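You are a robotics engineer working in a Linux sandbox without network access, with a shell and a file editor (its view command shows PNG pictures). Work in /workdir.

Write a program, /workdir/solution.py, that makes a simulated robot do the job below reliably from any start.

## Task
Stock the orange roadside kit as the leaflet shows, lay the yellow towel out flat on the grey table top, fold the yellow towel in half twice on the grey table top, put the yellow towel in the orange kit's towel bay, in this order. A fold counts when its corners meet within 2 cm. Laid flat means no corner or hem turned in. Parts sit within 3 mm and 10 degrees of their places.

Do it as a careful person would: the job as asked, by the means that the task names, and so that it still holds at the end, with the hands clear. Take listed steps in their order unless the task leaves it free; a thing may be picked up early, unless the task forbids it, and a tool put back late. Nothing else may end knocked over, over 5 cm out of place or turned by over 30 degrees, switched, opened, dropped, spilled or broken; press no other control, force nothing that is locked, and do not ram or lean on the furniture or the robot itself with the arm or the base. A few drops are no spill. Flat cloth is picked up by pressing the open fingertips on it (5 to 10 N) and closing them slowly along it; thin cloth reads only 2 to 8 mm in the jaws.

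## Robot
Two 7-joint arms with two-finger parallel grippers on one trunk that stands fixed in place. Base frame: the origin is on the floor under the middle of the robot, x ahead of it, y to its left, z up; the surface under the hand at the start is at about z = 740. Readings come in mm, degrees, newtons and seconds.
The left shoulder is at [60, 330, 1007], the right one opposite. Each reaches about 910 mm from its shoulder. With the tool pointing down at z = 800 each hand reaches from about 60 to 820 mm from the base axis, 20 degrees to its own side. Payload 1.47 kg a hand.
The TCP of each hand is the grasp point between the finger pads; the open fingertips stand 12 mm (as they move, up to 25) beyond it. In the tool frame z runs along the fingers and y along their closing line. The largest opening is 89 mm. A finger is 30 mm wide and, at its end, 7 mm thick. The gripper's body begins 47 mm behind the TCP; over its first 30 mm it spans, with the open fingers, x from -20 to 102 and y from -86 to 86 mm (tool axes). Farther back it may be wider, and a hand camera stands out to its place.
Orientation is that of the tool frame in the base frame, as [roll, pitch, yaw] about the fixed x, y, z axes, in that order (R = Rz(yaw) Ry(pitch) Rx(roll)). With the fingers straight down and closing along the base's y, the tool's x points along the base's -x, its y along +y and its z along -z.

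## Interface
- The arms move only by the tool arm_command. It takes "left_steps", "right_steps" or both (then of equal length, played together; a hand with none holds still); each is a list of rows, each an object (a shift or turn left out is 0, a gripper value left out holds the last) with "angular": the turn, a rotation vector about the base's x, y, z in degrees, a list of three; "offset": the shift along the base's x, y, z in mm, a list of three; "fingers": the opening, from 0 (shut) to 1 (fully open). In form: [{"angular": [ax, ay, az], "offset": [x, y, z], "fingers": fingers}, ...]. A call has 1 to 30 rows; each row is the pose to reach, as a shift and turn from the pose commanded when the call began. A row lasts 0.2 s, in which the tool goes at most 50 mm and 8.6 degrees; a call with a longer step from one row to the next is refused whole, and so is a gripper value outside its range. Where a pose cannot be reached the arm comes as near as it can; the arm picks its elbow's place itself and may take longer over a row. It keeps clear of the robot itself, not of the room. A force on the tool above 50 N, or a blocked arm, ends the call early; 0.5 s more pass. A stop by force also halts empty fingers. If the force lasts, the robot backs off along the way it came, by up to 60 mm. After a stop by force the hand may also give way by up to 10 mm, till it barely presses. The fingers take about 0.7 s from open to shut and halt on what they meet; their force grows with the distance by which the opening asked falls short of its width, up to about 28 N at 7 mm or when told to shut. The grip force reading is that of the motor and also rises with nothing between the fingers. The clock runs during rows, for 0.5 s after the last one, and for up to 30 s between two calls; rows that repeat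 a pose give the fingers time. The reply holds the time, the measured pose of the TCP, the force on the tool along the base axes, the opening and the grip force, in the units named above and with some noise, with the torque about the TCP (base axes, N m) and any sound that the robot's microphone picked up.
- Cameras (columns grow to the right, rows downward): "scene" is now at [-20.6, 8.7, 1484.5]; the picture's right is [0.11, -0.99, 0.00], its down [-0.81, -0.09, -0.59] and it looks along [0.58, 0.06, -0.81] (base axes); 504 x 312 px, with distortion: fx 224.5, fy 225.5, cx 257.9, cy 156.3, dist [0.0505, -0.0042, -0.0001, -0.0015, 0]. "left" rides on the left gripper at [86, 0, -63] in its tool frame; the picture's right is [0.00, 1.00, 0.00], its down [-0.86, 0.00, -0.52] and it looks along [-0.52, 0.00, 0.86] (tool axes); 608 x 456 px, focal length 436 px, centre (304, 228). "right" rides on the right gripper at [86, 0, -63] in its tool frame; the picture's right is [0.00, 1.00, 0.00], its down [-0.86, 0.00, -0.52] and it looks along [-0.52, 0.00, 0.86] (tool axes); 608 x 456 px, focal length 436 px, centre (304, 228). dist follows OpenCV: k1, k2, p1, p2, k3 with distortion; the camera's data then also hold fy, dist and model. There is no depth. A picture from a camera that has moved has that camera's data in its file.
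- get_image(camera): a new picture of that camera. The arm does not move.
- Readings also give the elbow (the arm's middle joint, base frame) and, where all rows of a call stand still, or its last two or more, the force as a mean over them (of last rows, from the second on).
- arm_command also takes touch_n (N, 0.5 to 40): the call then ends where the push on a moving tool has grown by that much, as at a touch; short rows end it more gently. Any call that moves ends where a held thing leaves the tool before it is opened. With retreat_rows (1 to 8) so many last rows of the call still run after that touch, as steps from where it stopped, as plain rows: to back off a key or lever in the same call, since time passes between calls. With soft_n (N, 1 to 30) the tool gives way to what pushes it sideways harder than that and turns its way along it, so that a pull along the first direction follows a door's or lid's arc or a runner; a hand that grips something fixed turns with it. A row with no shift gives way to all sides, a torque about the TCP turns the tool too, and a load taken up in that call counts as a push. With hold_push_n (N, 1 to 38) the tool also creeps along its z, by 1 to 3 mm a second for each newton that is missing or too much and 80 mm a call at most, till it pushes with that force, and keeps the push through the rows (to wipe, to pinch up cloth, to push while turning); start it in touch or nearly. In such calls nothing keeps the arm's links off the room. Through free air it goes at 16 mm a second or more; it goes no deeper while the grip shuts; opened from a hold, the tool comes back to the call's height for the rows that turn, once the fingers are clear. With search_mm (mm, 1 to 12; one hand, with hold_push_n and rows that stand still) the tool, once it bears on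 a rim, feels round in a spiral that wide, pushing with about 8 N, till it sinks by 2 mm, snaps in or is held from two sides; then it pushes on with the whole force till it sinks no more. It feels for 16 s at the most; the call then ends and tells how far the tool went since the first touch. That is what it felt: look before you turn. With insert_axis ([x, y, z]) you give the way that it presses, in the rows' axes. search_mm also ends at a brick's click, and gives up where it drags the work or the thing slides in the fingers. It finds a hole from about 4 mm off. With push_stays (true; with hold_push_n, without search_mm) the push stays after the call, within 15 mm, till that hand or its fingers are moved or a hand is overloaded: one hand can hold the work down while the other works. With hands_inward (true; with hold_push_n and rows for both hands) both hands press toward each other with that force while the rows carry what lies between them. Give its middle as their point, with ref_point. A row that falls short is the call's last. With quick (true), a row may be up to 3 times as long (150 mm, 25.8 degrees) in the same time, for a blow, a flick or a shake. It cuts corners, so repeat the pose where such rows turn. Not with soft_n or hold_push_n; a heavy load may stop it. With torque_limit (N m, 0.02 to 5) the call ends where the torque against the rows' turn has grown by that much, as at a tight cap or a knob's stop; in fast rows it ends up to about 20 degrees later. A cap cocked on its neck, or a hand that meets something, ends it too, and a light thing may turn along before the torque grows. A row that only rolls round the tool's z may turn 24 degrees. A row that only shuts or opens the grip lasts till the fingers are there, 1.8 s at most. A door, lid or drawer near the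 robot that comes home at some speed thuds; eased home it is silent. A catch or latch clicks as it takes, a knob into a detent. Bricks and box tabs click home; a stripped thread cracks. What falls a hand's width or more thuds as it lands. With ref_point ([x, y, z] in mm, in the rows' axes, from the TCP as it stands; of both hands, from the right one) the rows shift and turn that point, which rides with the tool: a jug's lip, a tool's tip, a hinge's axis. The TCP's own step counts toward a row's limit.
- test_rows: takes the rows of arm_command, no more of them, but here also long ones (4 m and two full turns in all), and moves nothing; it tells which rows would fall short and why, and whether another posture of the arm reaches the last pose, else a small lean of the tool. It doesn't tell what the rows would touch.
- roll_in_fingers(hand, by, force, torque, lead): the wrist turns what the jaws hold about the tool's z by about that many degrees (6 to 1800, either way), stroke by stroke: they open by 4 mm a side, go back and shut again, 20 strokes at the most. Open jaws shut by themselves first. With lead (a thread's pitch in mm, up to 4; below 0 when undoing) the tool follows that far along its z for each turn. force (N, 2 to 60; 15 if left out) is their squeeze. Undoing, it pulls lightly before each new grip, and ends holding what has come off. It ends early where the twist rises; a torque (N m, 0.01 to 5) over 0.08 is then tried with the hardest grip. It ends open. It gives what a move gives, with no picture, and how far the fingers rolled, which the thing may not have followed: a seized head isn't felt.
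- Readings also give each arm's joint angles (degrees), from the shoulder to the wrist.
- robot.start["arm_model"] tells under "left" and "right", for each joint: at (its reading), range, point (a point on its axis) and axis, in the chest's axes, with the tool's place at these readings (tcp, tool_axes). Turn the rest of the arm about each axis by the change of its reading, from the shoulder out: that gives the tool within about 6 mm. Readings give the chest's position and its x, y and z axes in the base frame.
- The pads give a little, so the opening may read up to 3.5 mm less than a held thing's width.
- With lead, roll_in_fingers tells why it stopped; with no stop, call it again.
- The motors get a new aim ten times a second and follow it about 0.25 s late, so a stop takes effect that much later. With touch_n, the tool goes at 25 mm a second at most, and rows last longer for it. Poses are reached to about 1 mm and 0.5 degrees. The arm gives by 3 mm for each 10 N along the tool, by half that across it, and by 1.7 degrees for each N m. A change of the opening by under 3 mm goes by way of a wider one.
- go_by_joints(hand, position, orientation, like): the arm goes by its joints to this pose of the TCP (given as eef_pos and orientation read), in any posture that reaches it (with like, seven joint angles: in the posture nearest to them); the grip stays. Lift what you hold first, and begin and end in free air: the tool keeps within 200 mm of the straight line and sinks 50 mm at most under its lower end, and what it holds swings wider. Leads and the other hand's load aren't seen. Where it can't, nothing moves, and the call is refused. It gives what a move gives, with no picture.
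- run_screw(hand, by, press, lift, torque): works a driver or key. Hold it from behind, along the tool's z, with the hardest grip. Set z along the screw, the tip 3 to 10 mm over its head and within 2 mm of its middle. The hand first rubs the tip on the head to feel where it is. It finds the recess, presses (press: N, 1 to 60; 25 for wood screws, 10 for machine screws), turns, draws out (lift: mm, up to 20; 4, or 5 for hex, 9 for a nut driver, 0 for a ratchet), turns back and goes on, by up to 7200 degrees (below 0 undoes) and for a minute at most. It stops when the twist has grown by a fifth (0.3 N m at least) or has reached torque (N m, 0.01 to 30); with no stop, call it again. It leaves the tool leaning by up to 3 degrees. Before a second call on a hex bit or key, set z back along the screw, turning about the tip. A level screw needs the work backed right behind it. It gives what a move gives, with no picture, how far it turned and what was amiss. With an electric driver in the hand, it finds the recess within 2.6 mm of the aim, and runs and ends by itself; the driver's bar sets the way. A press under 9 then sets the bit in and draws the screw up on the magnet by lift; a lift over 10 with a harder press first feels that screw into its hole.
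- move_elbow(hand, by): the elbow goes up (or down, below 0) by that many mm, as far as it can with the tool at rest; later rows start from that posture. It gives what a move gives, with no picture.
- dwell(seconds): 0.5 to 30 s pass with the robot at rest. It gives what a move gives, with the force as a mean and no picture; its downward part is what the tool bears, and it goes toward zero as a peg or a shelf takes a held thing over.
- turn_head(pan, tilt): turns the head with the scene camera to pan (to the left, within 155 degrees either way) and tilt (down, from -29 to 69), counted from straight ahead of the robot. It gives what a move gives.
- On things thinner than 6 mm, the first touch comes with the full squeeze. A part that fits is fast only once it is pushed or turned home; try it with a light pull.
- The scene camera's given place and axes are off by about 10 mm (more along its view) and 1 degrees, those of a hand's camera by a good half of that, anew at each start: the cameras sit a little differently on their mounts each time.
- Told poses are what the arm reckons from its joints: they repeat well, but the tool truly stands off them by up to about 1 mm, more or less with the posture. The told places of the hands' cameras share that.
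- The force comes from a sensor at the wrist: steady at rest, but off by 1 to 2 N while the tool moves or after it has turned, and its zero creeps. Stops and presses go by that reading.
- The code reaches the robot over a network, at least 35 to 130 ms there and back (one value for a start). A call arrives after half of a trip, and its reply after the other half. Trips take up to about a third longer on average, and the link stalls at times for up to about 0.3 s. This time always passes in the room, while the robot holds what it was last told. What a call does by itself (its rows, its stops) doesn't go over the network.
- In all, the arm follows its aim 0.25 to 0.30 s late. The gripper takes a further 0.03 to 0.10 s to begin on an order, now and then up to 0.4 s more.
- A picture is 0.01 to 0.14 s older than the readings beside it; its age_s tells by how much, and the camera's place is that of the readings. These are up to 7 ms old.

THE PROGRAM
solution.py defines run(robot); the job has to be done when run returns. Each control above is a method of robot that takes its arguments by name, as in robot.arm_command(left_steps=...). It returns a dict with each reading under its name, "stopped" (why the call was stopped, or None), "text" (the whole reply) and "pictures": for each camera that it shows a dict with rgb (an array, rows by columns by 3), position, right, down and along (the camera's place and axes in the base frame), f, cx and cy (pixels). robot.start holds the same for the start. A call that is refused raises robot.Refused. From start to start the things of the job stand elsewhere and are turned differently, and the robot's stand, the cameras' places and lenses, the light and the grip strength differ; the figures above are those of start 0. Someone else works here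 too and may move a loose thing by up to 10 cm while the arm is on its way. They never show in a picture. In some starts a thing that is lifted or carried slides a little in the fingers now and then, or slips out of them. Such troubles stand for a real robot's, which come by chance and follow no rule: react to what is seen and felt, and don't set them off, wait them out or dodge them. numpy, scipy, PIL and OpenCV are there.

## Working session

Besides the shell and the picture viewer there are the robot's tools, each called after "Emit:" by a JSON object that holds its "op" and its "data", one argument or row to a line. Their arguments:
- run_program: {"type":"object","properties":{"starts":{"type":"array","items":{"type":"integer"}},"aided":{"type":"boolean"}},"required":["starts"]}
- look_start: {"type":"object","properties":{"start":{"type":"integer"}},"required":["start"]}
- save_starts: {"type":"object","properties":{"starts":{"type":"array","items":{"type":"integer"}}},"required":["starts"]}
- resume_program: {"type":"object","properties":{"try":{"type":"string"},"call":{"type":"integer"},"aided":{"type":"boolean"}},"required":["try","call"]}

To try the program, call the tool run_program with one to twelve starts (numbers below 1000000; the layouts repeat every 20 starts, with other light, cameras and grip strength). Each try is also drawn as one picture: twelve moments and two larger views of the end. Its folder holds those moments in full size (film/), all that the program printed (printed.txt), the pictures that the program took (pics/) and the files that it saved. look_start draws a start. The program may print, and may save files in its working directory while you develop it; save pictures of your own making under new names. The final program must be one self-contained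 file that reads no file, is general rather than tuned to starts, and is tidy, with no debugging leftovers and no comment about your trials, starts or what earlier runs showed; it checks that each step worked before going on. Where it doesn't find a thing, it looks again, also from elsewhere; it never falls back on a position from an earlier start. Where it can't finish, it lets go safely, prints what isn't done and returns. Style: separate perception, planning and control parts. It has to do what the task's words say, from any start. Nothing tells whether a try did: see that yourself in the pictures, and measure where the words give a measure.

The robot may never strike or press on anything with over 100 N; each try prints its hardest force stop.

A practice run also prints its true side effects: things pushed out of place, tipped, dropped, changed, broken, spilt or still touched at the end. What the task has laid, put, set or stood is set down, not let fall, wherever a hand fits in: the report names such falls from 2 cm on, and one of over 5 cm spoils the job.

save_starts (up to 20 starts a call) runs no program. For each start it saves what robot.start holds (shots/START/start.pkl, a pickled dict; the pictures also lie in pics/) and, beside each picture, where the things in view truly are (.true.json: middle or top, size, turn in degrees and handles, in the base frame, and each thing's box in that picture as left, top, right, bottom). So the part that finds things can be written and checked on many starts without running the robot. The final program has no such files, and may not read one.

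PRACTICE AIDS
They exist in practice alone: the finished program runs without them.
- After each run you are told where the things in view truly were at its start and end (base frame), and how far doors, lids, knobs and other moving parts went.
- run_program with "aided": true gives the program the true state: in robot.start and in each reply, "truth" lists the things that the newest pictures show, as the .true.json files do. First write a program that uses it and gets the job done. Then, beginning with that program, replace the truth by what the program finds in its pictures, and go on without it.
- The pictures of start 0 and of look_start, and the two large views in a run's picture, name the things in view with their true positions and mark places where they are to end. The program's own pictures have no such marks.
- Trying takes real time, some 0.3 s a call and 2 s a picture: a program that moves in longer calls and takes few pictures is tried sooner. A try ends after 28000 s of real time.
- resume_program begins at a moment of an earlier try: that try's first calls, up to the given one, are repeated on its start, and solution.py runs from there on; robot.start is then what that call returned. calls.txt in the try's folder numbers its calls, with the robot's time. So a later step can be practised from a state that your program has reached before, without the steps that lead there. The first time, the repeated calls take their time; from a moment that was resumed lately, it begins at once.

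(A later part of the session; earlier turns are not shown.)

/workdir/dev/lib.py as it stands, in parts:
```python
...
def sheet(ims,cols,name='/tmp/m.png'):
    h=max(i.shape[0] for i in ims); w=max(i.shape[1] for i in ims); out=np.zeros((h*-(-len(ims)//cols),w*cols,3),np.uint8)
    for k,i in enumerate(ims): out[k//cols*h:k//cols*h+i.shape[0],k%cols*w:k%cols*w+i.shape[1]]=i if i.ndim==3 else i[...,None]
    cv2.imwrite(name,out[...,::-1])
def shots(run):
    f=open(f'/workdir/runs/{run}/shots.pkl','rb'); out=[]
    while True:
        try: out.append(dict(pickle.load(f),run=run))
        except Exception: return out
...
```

```bash
cd /workdir && cat src/f2_towelplan.py; cat /tmp/e0.py; cat /tmp/rs30.py; cat dev/mk.sh
```

```text
# =============================================================================
# Planning: the towel
# =============================================================================

@dataclass(frozen=True)
class Pinch:
    """The openings through which the pressed fingertips gather cloth, and the widths of a good grip."""
    openings: tuple
    widths: tuple
    push: float = 10.0


@dataclass(frozen=True)
class Grip:
    spot: np.ndarray
    yaw: float


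CORNER_PINCH = Pinch((52, 39, 26, 13), (1.3, 18.0))
HEM_PINCH = Pinch((50, 37, 25, 12), (1.4, 3.6))
STRIP_PINCH = Pinch((84, 76, 66, 52, 36, 18), (3.5, 16.0))
CREASE_SCOOP = Pinch((44, 33, 22, 12), (2.2, 12.0))
WIPE_PUSH, WIPE_OPENING = 3.0, 12.0

# A stroke is a list of (way along the table, height of the TCP above it, lean of the wrist along the way).
LAY = ((-150, 290, 0), (-120, 258, 0), (-70, 238, 0), (40, 115, 0), (96, 50, 0), (86, 34, 0), (104, 34, 0))
FIRST_FOLD = ((-120, 170, 0), (-95, 140, 0), (-40, 122, 0), (65, 33, 35))
SECOND_FOLD = ((-240, 146, 0), (-227, 123, 0), (-160, 109, 10), (-95, 84, 30), (-48, 53, 42), (0, 32, 42))
ASIDE = ((-110, 440, 0), (-110, 380, 0), (100, 34, 0))
STOW = ((-170, 60, 30), (-60, 60, 30), (66, 40, 30))


def stroke(grips, origin, way, points, slack=25.0):
    """Hand poses for a stroke; the grips give each hand's offset from the line, and its yaw."""
    return {hand: [leaned(hand, Pose(at_height(origin + grip.spot + along(way) * run, TABLE_Z + height),
                                     turn(at_height(along(way + 90) * lean, 0)) @ tool_axes(grip.yaw)), slack)
                   for run, height, lean in points]
            for hand, grip in grips.items()}


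def hanging_path(grips, middle, way):
    """Hand poses that lift two grips and swing them side by side, to where a laying stroke begins."""
    frame, hang = grip_frame(grips), middle + along(way) * LAY[0][0]
    paths = {hand: [] for hand in grips}
    for share, height in ((0, 110), (0.33, 220), (0.67, 300), (1, 335)):
        stage = Box(frame.centre + (hang - frame.centre) * share, frame.yaw * (1 - share))
        for hand, grip in in_frame(grips, frame).items():
            pose = Pose(at_height(stage.apply(grip.spot), TABLE_Z + height), tool_axes(stage.yaw + grip.yaw))
            paths[hand].append(leaned(hand, pose))
    return paths


def aside_path(hand, grip, sheet, bench):
    """Hand poses that lift the whole towel by one grip, and trail it down along the freest lane of the table."""
    taken = np.r_[sheet.outline[:, 1], bench.tray.corners[:, 1], [part.centre[1] for part in bench.parts]]
    lane = max(np.arange(bench.board.centre[1], bench.tray.corners[:, 1].min(), 10),
               key=lambda y: min(np.abs(taken - y).min(), 70) - abs(y - bench.middle[1]) / 12)
    lift = stroke({hand: Grip(sheet.box.centre, grip.yaw)}, 0.0, 0, ((0, 200, 0), (0, ASIDE[0][1], 0)))
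    return lift[hand] + stroke({hand: Grip(np.array([bench.middle[0], lane]), 0)}, 0.0, 0, ASIDE)[hand]


def drawing_path(hand, grip, goal, sheet, bench, hang):
    """Hand poses that take a grip to its goal; with `hang` the whole towel is lifted first and trailed there."""
    stages = [(sheet.box.centre, 200, grip.yaw), (sheet.box.centre, 440, grip.yaw), (2 * bench.middle - goal.spot, 410, goal.yaw)]
    return [leaned(hand, Pose(at_height(spot, TABLE_Z + height), tool_axes(yaw)))
            for spot, height, yaw in stages * hang + [(goal.spot, 55, goal.yaw)]]


def first_fold_path(grips, bench):
    return stroke(grips, bench.middle, 0, FIRST_FOLD)


def second_fold_path(grips, bench):
    """The hands are too close to lean apart, so the stroke runs where both arms reach all of it."""
    def ease(paths):
        slack = min(posture(hand, pose).slack for hand in HANDS for pose in paths[hand])
        return min(slack, 45) - paths["left"][-1].p[1] / 10

    ends = np.arange(bench.board.corners[:, 1].max() + 170, bench.tray.corners[:, 1].min(), 5)
    return max((stroke(grips, np.array([bench.front + 100, y]), 90, SECOND_FOLD, -math.inf) for y in ends), key=ease)


def abreast(grips, span):
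    return {hand: Grip(np.array([0.0, SIDE[hand] * span / 2]), grip.yaw) for hand, grip in grips.items()}


def in_frame(grips, box):
    return {hand: Grip(box.local(grip.spot), grip.yaw - box.yaw) for hand, grip in grips.items()}


def apart(grips):
    return cv2.intersectConvexConvex(*(footprint(grip.spot, grip.yaw) for grip in grips.values()))[0] == 0


def can_pinch(hand, grip, bench, opening=52.0):
    pose = Pose(at_height(grip.spot, TABLE_Z + 25), tool_axes(grip.yaw))
    tips = Box(grip.spot, grip.yaw, np.array([36.0, opening + 20])).corners
    return (posture(hand, pose).slack > 6 and abs(wrist_roll(hand, grip.spot, grip.yaw)) < 165
            and np.ptp(bench.floor(tips)) < 1 and tips[:, 0].min() > bench.front - 8
            and clearance(pose, hand_boxes(opening), bench.obstacles()) > 5)


def can_hang(grips, bench):
    """Whether the wrists can roll far enough to bring the hands side by side."""
    for (hand, grip), run in itertools.product(grips.items(), (-150, 150)):
        swing = wrap(azimuth(hand, bench.middle + [run, 120 * SIDE[hand]]) - azimuth(hand, grip.spot))
        if abs(wrist_roll(hand, grip.spot, grip.yaw) - grip_frame(grips).yaw - swing) > 168:
            return False
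    return True


def corner_grips(corner, body):
    """Both ways to pinch a corner: along the edge that runs with `body` if it is square, else along its middle."""
    if 62 < corner.angle < 118 and corner.runs.min() > 35:
        side = along(heading(corner.inward) + 45 * np.sign(across(corner.inward) @ body))
        spot = corner.tip + side * 36 + across(side) * 18 * np.sign(across(side) @ corner.inward)
        spot = spot + corner.inward * (corner.bluntness - 20 if 20 < corner.bluntness < 99 else 0)
    else:
        side, spot = corner.inward, corner.tip + corner.inward * 33
    return [Grip(spot, wrap(heading(side) + way)) for way in (90, -90)]


def hem_likeness(sheet, right, left):
    """How much two corners look like the ends of one hem, with the cloth on one side of them."""
    length, line = norm(left.tip - right.tip), unit(left.tip - right.tip)
    beside = (sheet.outline - right.tip) @ across(line)
    score = np.interp(length, (0, 255, 280, 308, 330), (0, 65, 100, 100, 30)) - 0.6 * min(beside.max(), -beside.min())
    for corner, toward in ((right, line), (left, -line)):
        astray = min(angle_between(edge, toward) for edge in corner.edges)
        score += np.clip(corner.merit, -15, 80) * np.interp(astray, (12, 35), (1.0, 0.5))
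    return score


def spreading_grips(sheet, bench, tried):
    """The pair of grips that promises to open the towel most; a pair round a middle already `tried` counts for less."""
    choices = []
    for right, left in itertools.permutations(sheet.corners, 2):
        line = unit(left.tip - right.tip)
        skew = abs(wrap(heading(line) - 90))
        if skew > 100:
            continue
        body = across(line) * np.sign((sheet.outline.mean(axis=0) - right.tip) @ across(line))
        likeness = hem_likeness(sheet, right, left) - 0.1 * skew
        for pair in itertools.product(corner_grips(left, body), corner_grips(right, body)):
            grips = dict(zip(HANDS, pair))
            repeats = sum(norm(grip_frame(grips).centre - middle) < 45 for middle in tried)
            awkward = sum(max(abs(wrist_roll(hand, grip.spot, grip.yaw)) - 135, 0) / 3
                          - 3 * SIDE[hand] * along(grip.yaw) @ line for hand, grip in grips.items())
            choices.append((likeness - 35 * repeats - awkward, grips))
    for score, grips in sorted(choices, key=lambda choice: -choice[0]):
        if apart(grips) and can_hang(grips, bench) and all(can_pinch(hand, grip, bench) for hand, grip in grips.items()):
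            return score, grips
    return -math.inf, None


def drawing_grips(sheet, bench, tried):
    """For a heap: a hand, its grip on the best corner, and that grip drawn out to a corner of the work space."""
    choices = []
    for corner, hand in itertools.product(sheet.corners, HANDS):
        outward = min((45 * SIDE[hand], 135 * SIDE[hand]), key=lambda way: corner.inward @ along(way))
        swing = wrap(outward - heading(-corner.inward))
        for grip in corner_grips(corner, corner.edges[0]) + corner_grips(corner, corner.edges[1]):
            goal = Grip(Box(bench.middle + along(outward) * 200, swing).apply(grip.spot - corner.tip), grip.yaw + swing)
            if can_pinch(hand, grip, bench) and can_pinch(hand, goal, bench):
                repeats = sum(norm(grip.spot - spot) < 45 for spot in tried)
                awkward = abs(swing) / 4 + abs(wrap(grip.yaw - 90 * SIDE[hand])) / 30
                gain = norm(goal.spot - sheet.box.centre) - norm(grip.spot - sheet.box.centre)
                choices.append((corner.merit + min(gain, 60) - 35 * repeats - awkward, hand, grip, goal))
    return max(choices, key=lambda choice: choice[0])[1:] if choices else None


def wiping_grips(sheet, index, axis, bench):
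    """The hand that wipes along a hem into a corner, both hands' first grips, and the wiper's last spot."""
    tip, gap = sheet.box.corners[index], sheet.gaps[index]
    inward = (-np.sign(sheet.box.local(tip))[:, None] * sheet.box.axes)[[axis, 1 - axis]]
    first, last, hold = tip + np.array([(1.5 * gap + 48, 14 + gap / 3), (11, 13), (262, 24)]) @ inward
    leftward = np.array([0, 1] if axis else [np.sign(tip[1]), 0])
    wiper = "left" if (first - hold) @ leftward > 0 else "right"
    way = heading(inward[0])
    for yaw in sorted((way + 90, way - 90), key=lambda yaw: abs(wrap(yaw))) + [way + 180]:
        for hold_yaw in (way, way + 90, way - 90):
            grips = {wiper: Grip(first, yaw), OTHER[wiper]: Grip(hold, hold_yaw)}
            if (apart(grips) and can_pinch(wiper, Grip(last, yaw), bench, WIPE_OPENING)
                    and all(can_pinch(hand, grip, bench, WIPE_OPENING) for hand, grip in grips.items())):
                return wiper, grips, last
    return None


def grip_frame(grips):
    """The frame whose y runs from the right grip to the left one."""
    right, left = grips["right"].spot, grips["left"].spot
    return Box((right + left) / 2, wrap(heading(left - right) - 90))


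def first_fold_grips(box):
    return {hand: Grip(box.apply([0, SIDE[hand] * (box.size[1] / 2 - 16)]), box.yaw + 90 * SIDE[hand]) for hand in HANDS}


def second_fold_grips(box):
    """Left on the crease and right on the hems, as near together as the backs of the hands allow."""
    near = 16 - box.size[0] / 2
    return {"left": Grip(box.apply([near + 125, 0]), box.yaw), "right": Grip(box.apply([near, 0]), box.yaw + 180)}


def scoop_grip(box):
    """One finger on the folded towel, the other on the table beyond its crease."""
    return {"left": Grip(box.apply([0, box.size[1] / 2 - 6]), box.yaw)}


SECOND_FOLD = ((-240, 155, 0), (-227, 132, 0), (-160, 118, 10), (-95, 90, 30), (-48, 55, 42), (0, 32, 42))
def two_step(self,grips,how):
    if how is not STRIP_PINCH: return _p(self,grips,how)
    rig=self.rig; self.hover(grips,OPS_L[0])
    for h,ops in(('left',OPS_L),('right',OPS_R)):
        if h=='right':
            l=grips['left']; rig.glide({'left':Pose(rig.aim['left'].p,tool_axes(l.yaw,-LEAN))})
            grips[h]=Grip(grips[h].spot+along(l.yaw)*DEEPER,grips[h].yaw)
            rig.glide({h:Pose(at_height(grips[h].spot,TABLE_Z+tip_length(ops[0])+10),rig.aim[h].R)},opening=ops[0],speed=10,rest=3); rig.tare([h])
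        rig.picture('right')
        self.press([h],ops[0],10)
        for o in ops[1:]:
            rig.bear([h],o,10)
            if h=='right': rig.picture('right')
        rig.fingers([h],[0])
        rig.glide({h: rig.aim[h].shifted(LIFT*UP)},speed=10)
    rig.picture('right')
    log('PINCH',how.openings,{h:(g.spot.round(1).tolist(),round(g.yaw),self.rig.width(h)) for h,g in grips.items()})
    return True
Folder.pinch=two_step
def run(robot):
    rig,bench=resumed(robot); F=Folder(rig,bench)
    try: F.fold(F.look_at_all(bench.middle,430),2)
    except Trouble as e: print(e)

_sfp=second_fold_path
def second_fold_path(g,b):
    P=_sfp(g,b); P['left']=[Pose(p.p,p.R@turn([0,-LEAN,0])) for p in P['left']]
    return {h:[p.shifted([40,0,0]) for p in P[h]] for h in P}

def resumed(robot):
    rig=Rig(Spy(robot))
    for c,(e,g) in {'scene': ([0.0, 0.0, 0.0, 0.0, 0.0, 0.0], [-0.11541271209716797, -0.09384918212890625]), 'left': ([-6.837680645256904, -4.783021199909648, 12.425157603945673, 0.7307374642055257, 0.15655621657747393, -0.05302494749217711], [-0.1054384708404541, -0.11101961135864258]), 'right': ([0.0, 0.0, 0.0, 0.0, 0.0, 0.0], [-0.1060786247253418, -0.10428571701049805])}.items(): rig.lens[c].error=np.array(e); rig.lens[c].grey=np.float32(g)
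    return rig,Bench(*[Box(np.array(c),y,s) for (c,y),s in zip([([472.0, 255.0], 0.0), ([460.0, -355.0], 0.0), ([684.5146974174082, -173.68415722119786], 1.0)],(TRAY_SIZE,BOARD_SIZE,(0,0)))])

cat src/*.py dev/spy.py "$@" > solution.py; python3 -c "import ast;ast.parse(open('solution.py').read())"; python3 -m pyflakes solution.py 2>/dev/null | grep -i undefined
```

```bash
cd /workdir && cat > /tmp/e.py <<'EOF'
OPS_L=(50,37,25,12); OPS_R=(42,31,21,11); LIFT=20; LEAN=15; DEEPER=22
EOF
cat dev/ct.py; cat dev/c2.py; cat dev/lim.py; cat dev/fv.py; sh dev/mk.sh dev/ct.py /tmp/rs30.py /tmp/e0.py /tmp/e.py
```

```text
trace(Folder,'spread draw_out smooth wipe fold stow unpinch put_down relay')
trace(Folder,'look',sheet_text)
_pinch=Folder.pinch
def _p(self,grips,how):
    ok=_pinch(self,grips,how); log('PINCH',how.openings,{h:(g.spot.round(1).tolist(),round(g.yaw),self.rig.width(h)) for h,g in grips.items()},'' if ok else 'BAD')
    return ok
Folder.pinch=_p
_abreast=abreast
def abreast(g,span):
    log('ABREAST',round(span)); return _abreast(g,span)
def _cloth(robot):
    global lies_folded
    S=Spy(robot); rig=Rig(S); k=int(robot.start['pictures']['scene']['rgb'].sum())
    global read_bench
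    _fps=find_parts; globals()['find_parts']=lambda *a:[]
    bench,_=Surveyor(rig).survey()
    F=Folder(rig,bench)
    for t in range(5):
        variant(k+t)
        try:
            sheet=F.fold(F.fold(F.spread(),1),2)
            if S.last['time_s']>STOW_AFTER: F.stow(sheet); break
        except (Trouble,S.Refused) as e:
            print(e); F.put_down()
            for h in HANDS: rig.park(h)
trace(Folder,'move_aside')
_run=run
run=limited(1100)(lambda r:_run(Spy(r)))
exec(open('/workdir/dev/lib.py').read())
ims=[]
for run in sys.argv[1:]:
    D=shots(run)
    for d in D[1:]:
        if d['stack'][-1:] and d['stack'][-1].startswith('look') or d['cam']=='scene': im=towel_tile(d,half=120,step=1.5)
        else:
            im=d['pic']['rgb'][226:386,190:420].copy(); cv2.putText(im,f"{d['cam']} {d['n']}",(2,14),0,.5,(255,0,255),1)
        ims.append(im)
sheet([cv2.resize(i,None,fx=1.2,fy=1.2) for i in ims],4)
```

```bash
cd /workdir && cat src/g_rig.py src/d1_towelsee.py
```

```text
# =============================================================================
# Control: the robot
# =============================================================================

GIVE_PER_NEWTON = 0.3
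TURN_PER_TORQUE = 1.9


class Trouble(Exception):
    """A step did not work; the message says which."""


class Rig:
    """The robot's controls in terms of poses, with the last readings."""

    def __init__(self, robot):
        self.robot = robot
        self.reading = robot.start
        self.aim = {hand: self.pose(hand) for hand in HANDS}
        self.lens = {camera: Lens(picture) for camera, picture in robot.start["pictures"].items()}
        self.zero = {hand: np.zeros(6) for hand in HANDS}
        self.roll_sign = {}
        for hand in HANDS:
            model = robot.start["arm_model"][hand]
            self.roll_sign[hand] = -np.sign(np.dot(model["axis"][6], self.aim[hand].R[:, 2]))

    def pose(self, hand):
        axes = Rotation.from_euler("xyz", self.reading[hand + "_orientation"], degrees=True)
        return Pose(np.array(self.reading[hand + "_eef_pos"], float), axes.as_matrix())

    def width(self, hand):
        return self.reading[hand + "_width"]

    def wrench(self, hand):
        return np.r_[self.reading[hand + "_contact_force"], self.reading[hand + "_moment"]] - self.zero[hand]

    def force(self, hand):
        return self.wrench(hand)[:3]

    def rocking(self, hand):
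        """The torque (N m) by which one fingertip bears more than the other."""
        force, moment = self.wrench(hand).reshape(2, 3) @ self.pose(hand).R
        return moment[0] + force[1] * tip_length(self.width(hand)) / 1000

    def bearing_point(self, hand, z):
        """How far beside the TCP the load bears on something at height z."""
        force, moment = self.wrench(hand).reshape(2, 3)
        return np.cross(UP, 1000 * moment - np.cross(UP * (z - self.pose(hand).p[2]), force)) / max(force[2], 1)

    def tare(self, hands):
        for hand in hands:
            self.zero[hand] = self.zero[hand] + self.wrench(hand)

    def push_reading(self, hands, push):
        """What the sensors read when the tools truly push that hard."""
        return float(np.clip(push - np.mean([self.zero[hand][:3] @ self.aim[hand].R[:, 2] for hand in hands]), 1, 38))

    def joints(self, hand):
        return np.array(self.reading[hand + "_joint angles"], float)

    def roll(self, hand):
        return self.roll_sign[hand] * self.joints(hand)[6]

    def turn_head(self, pan, tilt):
        self.reading = self.robot.turn_head(pan=pan, tilt=tilt)

    def picture(self, camera):
        reply = self.robot.get_image(camera=camera)
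        return View(reply["pictures"][camera], self.lens[camera], camera in HANDS)

    def rows(self, hand, path):
        aim = self.aim[hand]
        return [{"offset": (pose.p - aim.p).tolist(), "angular": rotvec_of(pose.R @ aim.R.T).tolist()}
                for pose in path]

    def play(self, paths, openings=None, **options):
        """Run pose lists of equal length, with one opening (mm) a row; gives the reason of a stop."""
        first, count = 0, len(next(iter(paths.values())))
        while first < count:
            size = min(self._rows_in_call(hand, path[first:first + 30]) for hand, path in paths.items())
            chunks = {hand: path[first:first + size] for hand, path in paths.items()}
            steps = {hand + "_steps": self.rows(hand, chunk) for hand, chunk in chunks.items()}
            for rows in steps.values():
                for row, opening in zip(rows, [] if openings is None else openings[first:]):
                    row["fingers"] = float(np.clip(opening / FULL_OPENING, 0, 1))
            self.reading = self.robot.arm_command(**steps, **options)
            stopped = self.reading["stopped"] or next((key for key in self.reading if "out of reach" in key), None)
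            for hand, chunk in chunks.items():
                self._note_aim(hand, chunk[-1], "hold_push_n" in options)
            if stopped:
                return stopped
            first += size
        return None

    def _rows_in_call(self, hand, path):
        """A call's turn is kept under half a turn, where rotation vectors flip."""
        return next((k for k, pose in enumerate(path) if k and norm(rotvec_of(pose.R @ self.aim[hand].R.T)) > 160), len(path))

    def _note_aim(self, hand, asked, pushed=False):
        """Rows count from the commanded pose, which lies deeper than the measured one under a push."""
        now = self.pose(hand)
        push = -self.force(hand) @ now.R[:, 2]
        if pushed or (push > 3 and (asked.p - now.p) @ now.R[:, 2] > 1):
            now = now.shifted(now.R[:, 2] * GIVE_PER_NEWTON * max(push, 0))
        keep_place = not pushed and norm(now.p - asked.p) < 1.6
        keep_turn = norm(rotvec_of(now.R @ asked.R.T)) < (2.0 if pushed else 0.9)
        self.aim[hand] = Pose(asked.p if keep_place else now.p, asked.R if keep_turn else now.R)

    def is_at(self, hand, pose, within=6.0):
        now = self.pose(hand)
        return norm(now.p - pose.p) < within and norm(rotvec_of(now.R @ pose.R.T)) < within / 2

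    def _yaw_change(self, hand, start, goal, roll):
        """The way round that keeps the last joint near its middle, and that joint's angle after it."""
        swing = wrap(azimuth(hand, goal.p) - azimuth(hand, start.p))
        change = wrap(tool_yaw(goal.R) - tool_yaw(start.R))
        if abs(roll + change - swing) > 195:
            change -= 360 * np.sign(roll + change - swing)
        return change, roll + change - swing

    def glide(self, goals, speed=45.0, spin=8.0, opening=None, rest=0, **options):
        """Move on straight legs through each hand's pose or poses, at mm and degrees a row."""
        legs = {hand: goal if isinstance(goal, list) else [goal] for hand, goal in goals.items()}
        paths = {hand: [] for hand in goals}
        rolls = {hand: self.roll(hand) for hand in goals}
        for ends in zip(*legs.values()):
            moves, count = {}, 1
            for hand, end in zip(legs, ends):
                start = paths[hand][-1] if paths[hand] else self.aim[hand]
                yaw, rolls[hand] = self._yaw_change(hand, start, end, rolls[hand])
                lean = rotvec_of(turn([0, 0, -yaw]) @ end.R @ start.R.T)
                moves[hand] = start, end.p - start.p, yaw, lean
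                count = max(count, math.ceil(max(norm(end.p - start.p) / speed, norm(lean + UP * yaw) / spin)))
            for hand, (start, shift, yaw, lean) in moves.items():
                paths[hand] += [Pose(start.p + shift * t, turn(UP * yaw * t) @ turn(lean * t) @ start.R)
                                for t in np.arange(1, count + 1) / count]
        paths = {hand: path + path[-1:] * rest for hand, path in paths.items()}
        if speed > 49 or spin > 8.4:
            options["quick"] = True
        count = len(next(iter(paths.values())))
        return self.play(paths, None if opening is None else [opening] * count, **options)

    def shift(self, hand, offset, **options):
        return self.glide({hand: self.aim[hand].shifted(offset)}, **options)

    def fingers(self, hands, openings, **options):
        return self.play({hand: [self.aim[hand]] * len(openings) for hand in hands}, list(openings), **options)

    def bear(self, hands, opening, push, rows=1, drift=0.0):
        """Keep the fingertips pressed down at an opening, and turn the hands so that both tips share the load."""
        paths = {hand: [Pose(self.aim[hand].p + drift,
                             self.aim[hand].R @ turn([TURN_PER_TORQUE * self.rocking(hand), 0, 0]))] * rows
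                 for hand in hands}
        return self.play(paths, [opening] * rows, hold_push_n=self.push_reading(hands, push))

    def rest(self, seconds=0.5):
        self.reading = self.robot.dwell(seconds=seconds)

    def repose(self, hand, pose):
        """Go by the joints to a pose, with the elbow up and the wrist mid-range; tells if that was possible."""
        angles = Rotation.from_matrix(pose.R).as_euler("xyz", degrees=True)
        try:
            self.reading = self.robot.go_by_joints(hand=hand, position=pose.p.tolist(),
                                                   orientation=angles.tolist(), like=easy_joints(hand, pose))
        except self.robot.Refused:
            return False
        self._note_aim(hand, pose)
        return True

    def move(self, goals, **options):
        """Glide, and take any stop as trouble."""
        stopped = self.glide(goals, **options)
        if stopped:
            raise Trouble(f"a move ended early: {stopped}")

    def is_twisted(self, hand, roll=None):
        """Whether the elbow has wandered, or would wander while the wrist rolls to a given angle."""
        joints = self.joints(hand)
        return abs(joints[2]) > 45 or abs(joints[4]) > 60 or (roll is not None and abs(self.roll(hand) - roll) > 135)

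    def travel(self, goals, opening=None, rest=0):
        """Go briskly through free air; an arm that is twisted or cannot follow is first put into its easy posture."""
        rolls = {hand: wrist_roll(hand, goal.p, tool_yaw(goal.R)) for hand, goal in goals.items()}
        for hand in goals:
            if self.is_twisted(hand, rolls[hand]):
                self.park(hand, rolls[hand])
        if self.glide(goals, speed=70, spin=16, opening=opening, rest=rest):
            for hand in goals:
                self.park(hand, rolls[hand], by_joints=True)
            self.move(goals, speed=70, spin=16, opening=opening, rest=rest)

    def park(self, hand, roll=0.0, by_joints=False):
        place = np.array([380.0, 520.0 * SIDE[hand], 1040.0])
        home = Pose(place, tool_axes(azimuth(hand, place) + roll))
        if self.aim[hand].p[2] < 900:
            self.glide({hand: leaned(hand, self.aim[hand].raised(930))}, speed=70, spin=16)
        if by_joints or self.is_twisted(hand, roll):
            if norm(self.aim[hand].p - place) > 150:
                swing = turn(UP * wrap(azimuth(hand, place) - azimuth(hand, self.aim[hand].p)))
                self.glide({hand: Pose(place, tool_axes(tool_yaw(swing @ self.aim[hand].R)))}, speed=70, spin=16)
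            if self.repose(hand, home):
                return
        if not self.is_at(hand, home) and self.glide({hand: home}, speed=70, spin=16):
            self.repose(hand, home)


# =============================================================================
# Perception: the towel
# =============================================================================

CLOTH_Z = TABLE_Z + 2
TOWEL_SIDE = 294.0


@dataclass
class Corner:
    """Where two edges of an outline meet or would meet: their directions, straight runs and the cloth's shortfall."""
    tip: np.ndarray
    edges: np.ndarray
    runs: np.ndarray
    bluntness: float
    roughness: float = 0.0

    @property
    def angle(self):
        return angle_between(*self.edges)

    @property
    def inward(self):
        return unit(self.edges.sum(axis=0))

    @property
    def merit(self):
        """Above zero for what looks like one of the cloth's own corners, lying flat."""
        return (min(self.runs.min(), 80) - 2 * abs(self.angle - 92) - min(4 * self.bluntness, 8 + self.bluntness / 2)
                - 25 * self.roughness)


@dataclass
class Sheet:
    """The towel as it lies: its outline, whether all of that was seen, and the box that fits its sides."""
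    outline: np.ndarray
    whole: bool
    corners: list
    box: Box

    @property
    def share(self):
        return cv2.contourArea(np.float32(self.outline)) / TOWEL_SIDE ** 2

    @property
    def overhang(self):
        return max(outside_by(self.box.corners, point) for point in self.outline)

    @property
    def gaps(self):
        """How far the cloth stays away from each corner of its box."""
        return np.array([outside_by(self.outline, corner) for corner in self.box.corners])

    @property
    def tips(self):
        """Where the hems would meet near each corner of the box."""
        tips = []
        for xy, gap in zip(self.box.corners, self.gaps):
            offsets = np.abs(Box(xy, self.box.yaw).local(self.outline))
            ring = np.abs(np.hypot(*offsets.T) - 1.6 * gap - 40) < 27
            sides = [self.outline[ring & (offsets.argmax(axis=1) == axis)] for axis in (0, 1)]
            tip = crossing(*map(fit_line, sides)) if min(map(len, sides)) > 4 else xy
            tips.append(tip if norm(tip - xy) < 2 * gap + 5 else xy)
        return np.array(tips)

    @property
    def flaws(self):
        """Corners that are turned in or end a pleated hem, each with the box's axis along which to wipe."""
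        tips, gaps = self.tips, self.gaps
        flaws = {k: 1 for k in range(4) if outside_by(self.outline, tips[k]) > 10}
        for k, ends in enumerate(((0, 1), (1, 2), (2, 3), (3, 0))):
            if norm(tips[ends[0]] - tips[ends[1]]) < TOWEL_SIDE - 16:
                flaws[max(ends, key=gaps.item)] = k % 2
        return flaws


def towel_mask(view):
    yellow = (view.yellow > 0.52) & (view.red > -0.05) & (view.red < 0.36) & view.clear
    yellow = cv2.morphologyEx(np.uint8(yellow), cv2.MORPH_CLOSE, np.ones((5, 5), np.uint8))
    return ndimage.binary_fill_holes(yellow)


def fit_line(points):
    """A point on the line through the points, and its direction from first to last."""
    middle = points.mean(axis=0)
    direction = np.linalg.svd(points - middle, full_matrices=False)[2][0]
    return middle, direction * np.sign(direction @ (points[-1] - points[0]) + 1e-9)


def crossing(line, other):
    (p, u), (q, v) = line, other
    return p + u * ((q - p) @ across(v)) / (u @ across(v) + 1e-9)


def straight_run(points):
    length = 6
    while length < len(points):
        chord = across(unit(points[length] - points[0]))
        if np.abs((points[:length] - points[0]) @ chord).max() > 1.2 + 0.05 * length:
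            break
        length += 1
    return 2.0 * (length + 2)


def corner_between(outline, first, last, span):
    """The corner of the edges that leave an outline's samples `first` and `last`, judged from `span` samples."""
    steps = np.arange(3, min(170, len(outline) // 2))
    sides = [outline[(first - steps) % len(outline)], outline[(last + steps) % len(outline)]]
    lines = [fit_line(side[:span]) for side in sides]
    tip = crossing(*lines)
    return Corner(tip, np.array([line[1] for line in lines]), np.array([straight_run(side) for side in sides]),
                  abs(outside_by(outline, tip)))


def sharp_corners(outline):
    back, ahead = np.roll(outline, 9, axis=0) - outline, np.roll(outline, -9, axis=0) - outline
    sharpness = (back * ahead).sum(axis=1) / (np.linalg.norm(back, axis=1) * np.linalg.norm(ahead, axis=1) + 1e-9)
    for i in np.flatnonzero((sharpness == ndimage.maximum_filter1d(sharpness, 15, mode="wrap")) & (sharpness > -0.75)):
        if outside_by(outline, outline[i] + (back[i] + ahead[i]) / 2) < 0:
            corner = corner_between(outline, i, i, 12)
            yield corner if corner.bluntness < 4 else replace(corner, tip=outline[i], bluntness=8.0)


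def cut_corners(outline):
    """Square corners that are cut short by a dog-ear."""
    vertices = cv2.approxPolyDP(np.float32(outline), 4.5, True)[:, 0]
    ends = sorted(np.linalg.norm(outline - vertex, axis=1).argmin() for vertex in vertices)
    edges = [(a, b) for a, b in zip(ends, ends[1:] + ends[:1]) if norm(outline[a] - outline[b]) > 55]
    for (_, first), (last, _) in itertools.permutations(edges, 2):
        if 0 < (last - first) % len(outline) < 60:
            corner = corner_between(outline, first, last, 36)
            if corner.merit > 25 and 4 < outside_by(outline, corner.tip) < 50:
                yield corner


def find_corners(outline):
    corners = []
    for corner in sorted([*sharp_corners(outline), *cut_corners(outline)], key=lambda corner: -corner.merit):
        if all(norm(corner.tip - other.tip) > 15 + 1.8 * other.bluntness for other in corners):
            corners.append(corner)
    return corners


def fit_box(outline):
    """The box through the middle stretches of an outline's four sides."""
    yaw = wrap(cv2.minAreaRect(np.float32(outline))[2], 90)
    for _ in range(3):
        axes = np.array([along(yaw), along(yaw + 90)])
        local = outline @ axes.T
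        size = np.ptp(local, axis=0)
        scaled = 2 * (local - local.min(axis=0)) / size - 1
        limits, slants = np.zeros((2, 2)), []
        for k, (end, sign) in itertools.product((0, 1), enumerate((-1, 1))):
            side = local[(np.abs(scaled[:, 1 - k]) < 0.7) & (sign * scaled[:, k] > 0)]
            if len(side) < 8:
                limits[k, end] = sign * (sign * local[:, k]).max()
                continue
            limits[k, end] = np.median(side[:, k])
            slants.append(((2 * k - 1) * np.polyfit(side[:, 1 - k], side[:, k], 1)[0], size[1 - k] ** 2))
        box = Box(limits.mean(axis=1) @ axes, yaw, limits[:, 1] - limits[:, 0])
        if slants:
            slopes, weights = zip(*slants)
            yaw += float(np.clip(math.degrees(np.average(slopes, weights=weights)), -3, 3))
    return box


def roughness(view, shading, corner):
    """From 0 to 1: how plainly hems or wrinkles show inside a corner."""
    steps = np.dstack(np.meshgrid(*[np.arange(8, 90, 1.5)] * 2))
    points = np.dstack([corner.tip + steps @ corner.edges, np.full(steps.shape[:2], CLOTH_Z)])
    slopes = cv2.remap(shading, np.float32(view.project(points)), None, cv2.INTER_LINEAR)
    return float(np.interp(np.percentile(slopes, 97.5), (0.008, 0.022), (0, 1)))


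def find_towel(view, z=CLOTH_Z):
    mask = np.uint8(towel_mask(view))
    contours, _ = cv2.findContours(mask, cv2.RETR_EXTERNAL, cv2.CHAIN_APPROX_NONE)
    if not contours:
        return None
    pixels = ndimage.gaussian_filter1d(np.float64(max(contours, key=cv2.contourArea)[:, 0]), 1.0, axis=0, mode="wrap")
    outline = resample(view.on_plane(pixels, z)[:, :2])
    if len(outline) < 100 or cv2.contourArea(np.float32(outline)) < 3000:
        return None
    margin = cv2.erode(np.uint8(view.clear), np.ones((7, 7), np.uint8), borderValue=0)
    whole = bool(margin[tuple(np.int32(pixels).T[::-1])].all())
    shading = (ndimage.gaussian_gradient_magnitude(np.log(np.float32(view.rgb[..., :2]).mean(axis=2) + 8), 2.0)
               * cv2.erode(mask, np.ones((15, 15), np.uint8)))
    corners = [replace(corner, roughness=roughness(view, shading, corner)) for corner in find_corners(outline)
               if view.shows([at_height(corner.tip + 12 * along(way), z) for way in range(0, 360, 45)]).all()]
    return Sheet(outline, whole, corners, fit_box(outline))


def lies_open(sheet):
    return sheet.share > 0.88 and sheet.box.size.min() > TOWEL_SIDE - 14 and sheet.gaps.max() < 45


def lies_flat(sheet):
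    return sheet.share > 0.955 and sheet.box.size.min() > TOWEL_SIDE - 9 and not sheet.flaws


def lies_folded(sheet, folds):
    """A ply that is short on one side sticks out on the other, so a tight outline means that the corners meet."""
    excess = sheet.box.size - TOWEL_SIDE / np.array([2, folds])
    return -12 < excess.min() and excess.max() < 7 and sheet.overhang < 9 and sheet.gaps.max() < 14
```

Emit:
{"op": "resume_program", "data": {
  "try": "031_start30",
  "call": 119,
  "aided": true
}}

```text
start 30: the program ran to its end; ended at 246 s after 31 calls; force stops 0; side effects: rk towel is still touched; picture: runs/048_start30/film.png
truly, at the start (base frame, mm): green grease pot middle [312.0, -256.0, 764.0], turned -8.0 degrees; red tape roll middle [522.0, -519.0, 749.0], turned 96.0 degrees; spare wheel bearing middle [620.0, -326.0, 756.0], turned -131.0 degrees; yellow paste bottle middle [604.0, -496.0, 774.0], turned 63.0 degrees; gold wheel nut middle [419.0, -475.0, 755.0], turned -121.0 degrees; gold wheel nut middle [431.0, -364.0, 764.0], turned -80.0 degrees; gold wheel nut middle [641.0, -217.0, 755.0], turned -47.0 degrees; blue penlight middle [371.0, -519.0, 778.0], turned 18.0 degrees; yellow towel middle [486.0, -63.0, 754.0], its own corners [[509.0, 43.0, 741.0], [605.0, -84.0, 741.0], [531.0, -170.0, 741.0], [427.0, -82.0, 741.0]], 38% lying open; grey table top top [620.0, -55.0, 740.0], turned -90.0 degrees; orange kit's towel bay top [407.0, 255.0, 744.0], turned -90.0 degrees; orange kit tray middle [472.0, 255.0, 750.0], turned -90.0 degrees; spares board middle [460.0, -355.0, 744.0], turned -90.0 degrees
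truly, at the end (base frame, mm): green grease pot middle [312.0, -256.0, 764.0], turned -8.0 degrees; red tape roll middle [522.0, -519.0, 749.0], turned 96.0 degrees; spare wheel bearing middle [620.0, -326.0, 756.0], turned -131.0 degrees; yellow paste bottle middle [604.0, -496.0, 774.0], turned 63.0 degrees; gold wheel nut middle [419.0, -475.0, 755.0], turned -121.0 degrees; gold wheel nut middle [431.0, -364.0, 764.0], turned -80.0 degrees; gold wheel nut middle [641.0, -217.0, 755.0], turned -47.0 degrees; blue penlight middle [371.0, -519.0, 778.0], turned 18.0 degrees; yellow towel middle [423.0, -177.0, 814.0], its own corners [[363.0, -168.0, 741.0], [369.0, -167.0, 745.0], [357.0, -198.0, 747.0], [365.0, -182.0, 741.0]], 11% lying open; grey table top top [620.0, -55.0, 740.0], turned -90.0 degrees; spares board middle [460.0, -355.0, 744.0], turned -90.0 degrees; roadside kit leaflet middle [781.0, -172.0, 873.0], turned -89.0 degrees
```

```bash
cd /workdir && cat runs/048_start30/printed.txt; grep -E "TOWEL|SHEET|PINCH" runs/048_start30/log.txt | cut -c1-300; tail -8 runs/048_start30/log.txt | cut -c1-400; python3 dev/fv.py 048_start30
```

```text
  # 3 get_image left TOWEL [[381, 87, 741], [374, 85, 743], [376, -212, 745], [378, -207, 743]] 0.51 752.0
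< look:left:0:31:430 @ 3 SHEET c[446.8 -64.4] yaw 0.4 size[148.  296.8] share 0.509 over 2.1 gaps[ 3.   1.6 -1.   1.4] whole True
  # 8 get_image right TOWEL [[381, 87, 741], [374, 85, 743], [376, -212, 745], [378, -207, 743]] 0.51 752.0
  # 19 get_image right TOWEL [[402, 82, 741], [397, 76, 744], [395, -205, 745], [396, -202, 743]] 0.45 780.0
  # 23 get_image right TOWEL [[401, 80, 741], [396, 74, 743], [394, -197, 745], [394, -196, 743]] 0.44 780.0
  # 25 get_image right TOWEL [[392, 72, 741], [389, 66, 743], [391, -192, 745], [392, -191, 743]] 0.43 780.0
  # 27 get_image right TOWEL [[388, 69, 741], [386, 64, 743], [387, -189, 746], [389, -190, 744]] 0.42 780.0
  # 30 get_image right TOWEL [[381, 63, 741], [380, 58, 742], [387, -193, 744], [390, -193, 742]] 0.44 782.0
PINCH (84, 76, 66, 52, 36, 18) {'left': ([513.8, -63.9], 0, 3.6), 'right': ([410.8, -64.6], 180, 6.5)}
  # 27 get_image right TOWEL [[388, 69, 741], [386, 64, 743], [387, -189, 746], [389, -190, 744]] 0.42 780.0
  # 28 arm 241.7 176 r p[413.3,-62.3,767.3] F[-0.3,0.3,10.6] w6.5 M[0.07,0.08,-0.01] o[179.5,0.3,-179.5] j[6,18,29,134,-17,30,-130]  
  # 29 arm 242.8 186 r p[411.3,-64.4,782.4] F[-0.2,-0.2,0.3] w6.5 M[0.09,-0.04,0.0] o[179.6,0.1,-179.5] j[4,15,31,135,-14,32,-132]  
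  # 30 get_image right TOWEL [[381, 63, 741], [380, 58, 742], [387, -193, 744], [390, -193, 742]] 0.44 782.0
PINCH (84, 76, 66, 52, 36, 18) {'left': ([513.8, -63.9], 0, 3.6), 'right': ([410.8, -64.6], 180, 6.5)}
  # 31 arm 245.8 207 l p[492.1,-173.5,894.0] F[-1.8,0.2,-0.6] w3.6 M[-0.07,-0.21,0.03] o[-179.6,15.2,0.3] j[40,66,22,25,-8,99,50] r p[386.4,-186.0,894.7] F[0.2,-0.3,0.3] w6.5 M[0.11,-0.03,0.01] o[179.8,-0.2,-179.8] j[-1,-17,24,145,9,50,-164]  {'left hand out of reach, approached as far as the arm can': 'row 10 (row 10: the arm is stretched; short by 13.0 mm and 0.0 degrees)'}
< fold:2 TROUBLE a move ended early: left hand out of reach, approached as far as the arm can
PRINT a move ended early: left hand out of reach, approached as far as the arm can
```

View /tmp/m.png

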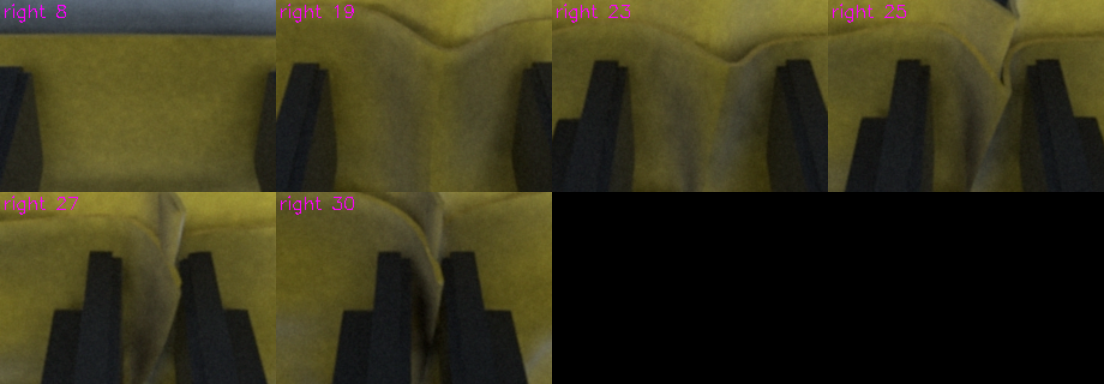

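```bash
cd /workdir && cat > /tmp/v.py <<'EOF'
exec(open('/workdir/dev/lib.py').read())
D=shots(sys.argv[1]); ims=[]
for d in D:
    if d['cam']=='right' and d['n']>0:
        im=d['pic']['rgb'][100:400,120:490].copy(); cv2.putText(im,f"{d['cam']} {d['n']}",(2,14),0,.5,(255,0,255),1); ims.append(im)
sheet(ims,3)
EOF
python3 /tmp/v.py 048_start30; cat src/e_reach.py src/f0_bench.py
```

```text
# =============================================================================
# Planning: reach
# =============================================================================

FULL_OPENING, FINGER_WIDTH = 89.0, 30.0
SIDE = {"left": 1.0, "right": -1.0}
OTHER = {"left": "right", "right": "left"}
SHOULDER = {hand: np.array([60.0, 330.0 * side, 1007.0]) for hand, side in SIDE.items()}
UPPER_ARM, FOREARM, FOREARM_DROOP = 297.7, 351.2, 12.75
WRIST_BEHIND, WRIST_ASIDE = 247.0, 76.0
CAMERA_PLACE = np.array([86.0, 0.0, -63.0])
CAMERA_SIGHT = unit([-0.517, 0.0, 0.856])


def tip_length(opening):
    """How far the fingertips stand beyond the TCP."""
    return float(np.interp(opening, (0, 34, 52, 70, 85, 89), (25.6, 25.0, 23.0, 19.2, 13.7, 12.0)))


def azimuth(hand, p):
    return heading(np.asarray(p)[:2] - SHOULDER[hand][:2])


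@dataclass
class Posture:
    """An elbow-up arm: how much farther it could stretch, and how far its wrist is bent and rolled."""
    elbow: np.ndarray
    wrist: np.ndarray
    slack: float
    bend: float
    roll: float

    @property
    def span(self):
        return UPPER_ARM + FOREARM - self.slack


def posture(hand, pose):
    shoulder, pointing = SHOULDER[hand], pose.R[:, 2]
    flange = pose.p - WRIST_BEHIND * pointing
    outward = at_height(along(azimuth(hand, flange)), 0)
    aside = natural = unit(np.cross(pointing, np.cross(UP, outward)))
    for _ in range(4):
        wrist = flange - WRIST_ASIDE * aside
        span = norm(wrist - shoulder)
        cosine = (span ** 2 + FOREARM ** 2 - UPPER_ARM ** 2) / (2 * span * FOREARM)
        slope = math.degrees(math.asin((wrist - shoulder)[2] / span) - math.acos(np.clip(cosine, -1, 1)))
        outward = at_height(along(azimuth(hand, wrist)), 0)
        forearm = along(slope - FOREARM_DROOP) @ [outward, UP]
        sideways = forearm - pointing * (forearm @ pointing)
        way = 1.0 if sideways @ natural > -0.3 * norm(sideways) else -1.0
        aside = unit(way * sideways + 0.1 * natural)
    elbow = wrist - FOREARM * (along(slope) @ [outward, UP])
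    return Posture(elbow, wrist, UPPER_ARM + FOREARM - span, way * angle_between(forearm, pointing),
                   heading(aside @ pose.R))


def easy_joints(hand, pose):
    """Rough joint angles of the elbow-up posture for a pose."""
    arm = posture(hand, pose)
    swing = azimuth(hand, arm.wrist)
    upper = arm.elbow - SHOULDER[hand]
    lean = math.degrees(math.atan2(upper[:2] @ along(swing), upper[2]))
    return [-SIDE[hand] * swing, lean - 10, 0.0, angle_between(upper, arm.wrist - arm.elbow) + 23, 0.0,
            arm.bend, SIDE[hand] * wrap(tool_yaw(pose.R) - swing)]


def leaned(hand, pose, slack=25.0):
    """The pose with the fingers swung outward just as far as the arm's length asks."""
    axis = np.cross(at_height(along(azimuth(hand, pose.p)), 0), UP)
    for lean in range(0, 65, 4):
        trial = Pose(pose.p, turn(axis * lean) @ pose.R)
        if posture(hand, trial).slack > slack:
            break
    return trial


def viewing(point, yaw, tilt, distance):
    """The tool pose whose camera has the point in the middle of its picture."""
    axes = tool_axes(yaw, tilt)
    return Pose(np.asarray(point, float) - axes @ (CAMERA_SIGHT * distance + CAMERA_PLACE), axes)


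def wrist_roll(hand, xy, yaw):
    return wrap(yaw - azimuth(hand, xy))


def footprint(xy, yaw):
    """The outline of a hand with its camera, seen from above."""
    return np.float32(Box(xy, yaw).apply([(-62, -88), (60, -88), (125, -45), (125, 45), (60, 88), (-62, 88)]))


# =============================================================================
# Planning: room for the hands
# =============================================================================

TRUNK_FRONT = 128.0


def hand_boxes(opening):
    """The hand as boxes in the tool frame, each by its lowest and its highest corner."""
    tip, half = tip_length(opening), opening / 2
    finger = [((-15, half, tip - 18), (15, half + 7, tip)), ((-15, half, tip - 42), (15, half + 15, tip - 18)),
              ((-18, half, -47), (18, half + 28, tip - 42))]
    mirrored = [((x0, -y1, z0), (x1, -y0, z1)) for (x0, y0, z0), (x1, y1, z1) in finger]
    links = 57 + opening / 3
    body = [((-20, -links, -92), (20, links, tip - 62)), ((-66, -57, -170), (55, 57, -77)),
            ((55, -22, -77), (102, 22, -47)), ((55, -22, -108), (120, 22, -60)), ((-55, -55, -310), (55, 55, -170))]
    return np.array(finger + mirrored + body, float)


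def corners_of(boxes):
    return np.vstack([boxes[:, ends, [0, 1, 2]] for ends in itertools.product((0, 1), repeat=3)])


def within_reach(hand, pose, roll=152.0):
    arm = posture(hand, pose)
    return (arm.slack > 10 and arm.span > 118 and 15 < arm.bend < 150 and abs(arm.roll) < roll
            and pose.apply(corners_of(hand_boxes(FULL_OPENING)))[:, 0].min() > TRUNK_FRONT
            and SIDE[hand] * pose.p[1] > -270)


def way_between(hand, start, goal):
    """Poses along a straight move, with the wrist rolling the way round that it will take."""
    rolls = [wrist_roll(hand, pose.p, tool_yaw(pose.R)) + azimuth(hand, pose.p) for pose in (start, goal)]
    yaw = rolls[1] - rolls[0]
    lean = rotvec_of(turn(-UP * yaw) @ goal.R @ start.R.T)
    count = int(max(norm(goal.p - start.p) / 20, abs(yaw) / 12, 1))
    return [Pose(start.p + (goal.p - start.p) * t, turn(UP * yaw * t) @ turn(lean * t) @ start.R)
            for t in np.linspace(0, 1, count + 1)]


def headroom(pose, boxes, bench):
    """How high boxes that ride with the tool are above the floor."""
    corners = pose.apply(corners_of(boxes))
    return float((corners[:, 2] - bench.floor(corners)).min())


def clearance(pose, boxes, obstacles):
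    """How far boxes that ride with the tool are from the nearest obstacle."""
    points = pose.local(obstacles)
    points = points[((points > boxes[:, 0].min(axis=0) - 30) & (points < boxes[:, 1].max(axis=0) + 30)).all(axis=1), None]
    gaps = np.maximum(np.maximum(boxes[:, 0] - points, points - boxes[:, 1]), 0)
    return math.sqrt((gaps ** 2).sum(axis=2).min(initial=900))


def route(bench, hand, start, goal, boxes, obstacles):
    """Poses from above one pose to above another, as low as the things on the way allow."""
    poses = way_between(hand, start, goal)
    heights = np.array([next((z for z in pose.p[2] + np.arange(0, 320, 8) if headroom(pose.raised(z), boxes, bench) > 14
                              and clearance(pose.raised(z), boxes, obstacles) > 14), pose.p[2] + 320) for pose in poses])
    steps = np.abs(np.subtract.outer(*[np.arange(len(poses))] * 2))
    heights = (heights - 14 * np.maximum(steps - 1, 0)).max(axis=1)
    return [leaned(hand, pose.raised(z), 5) for pose, z in zip(poses, heights)]
```

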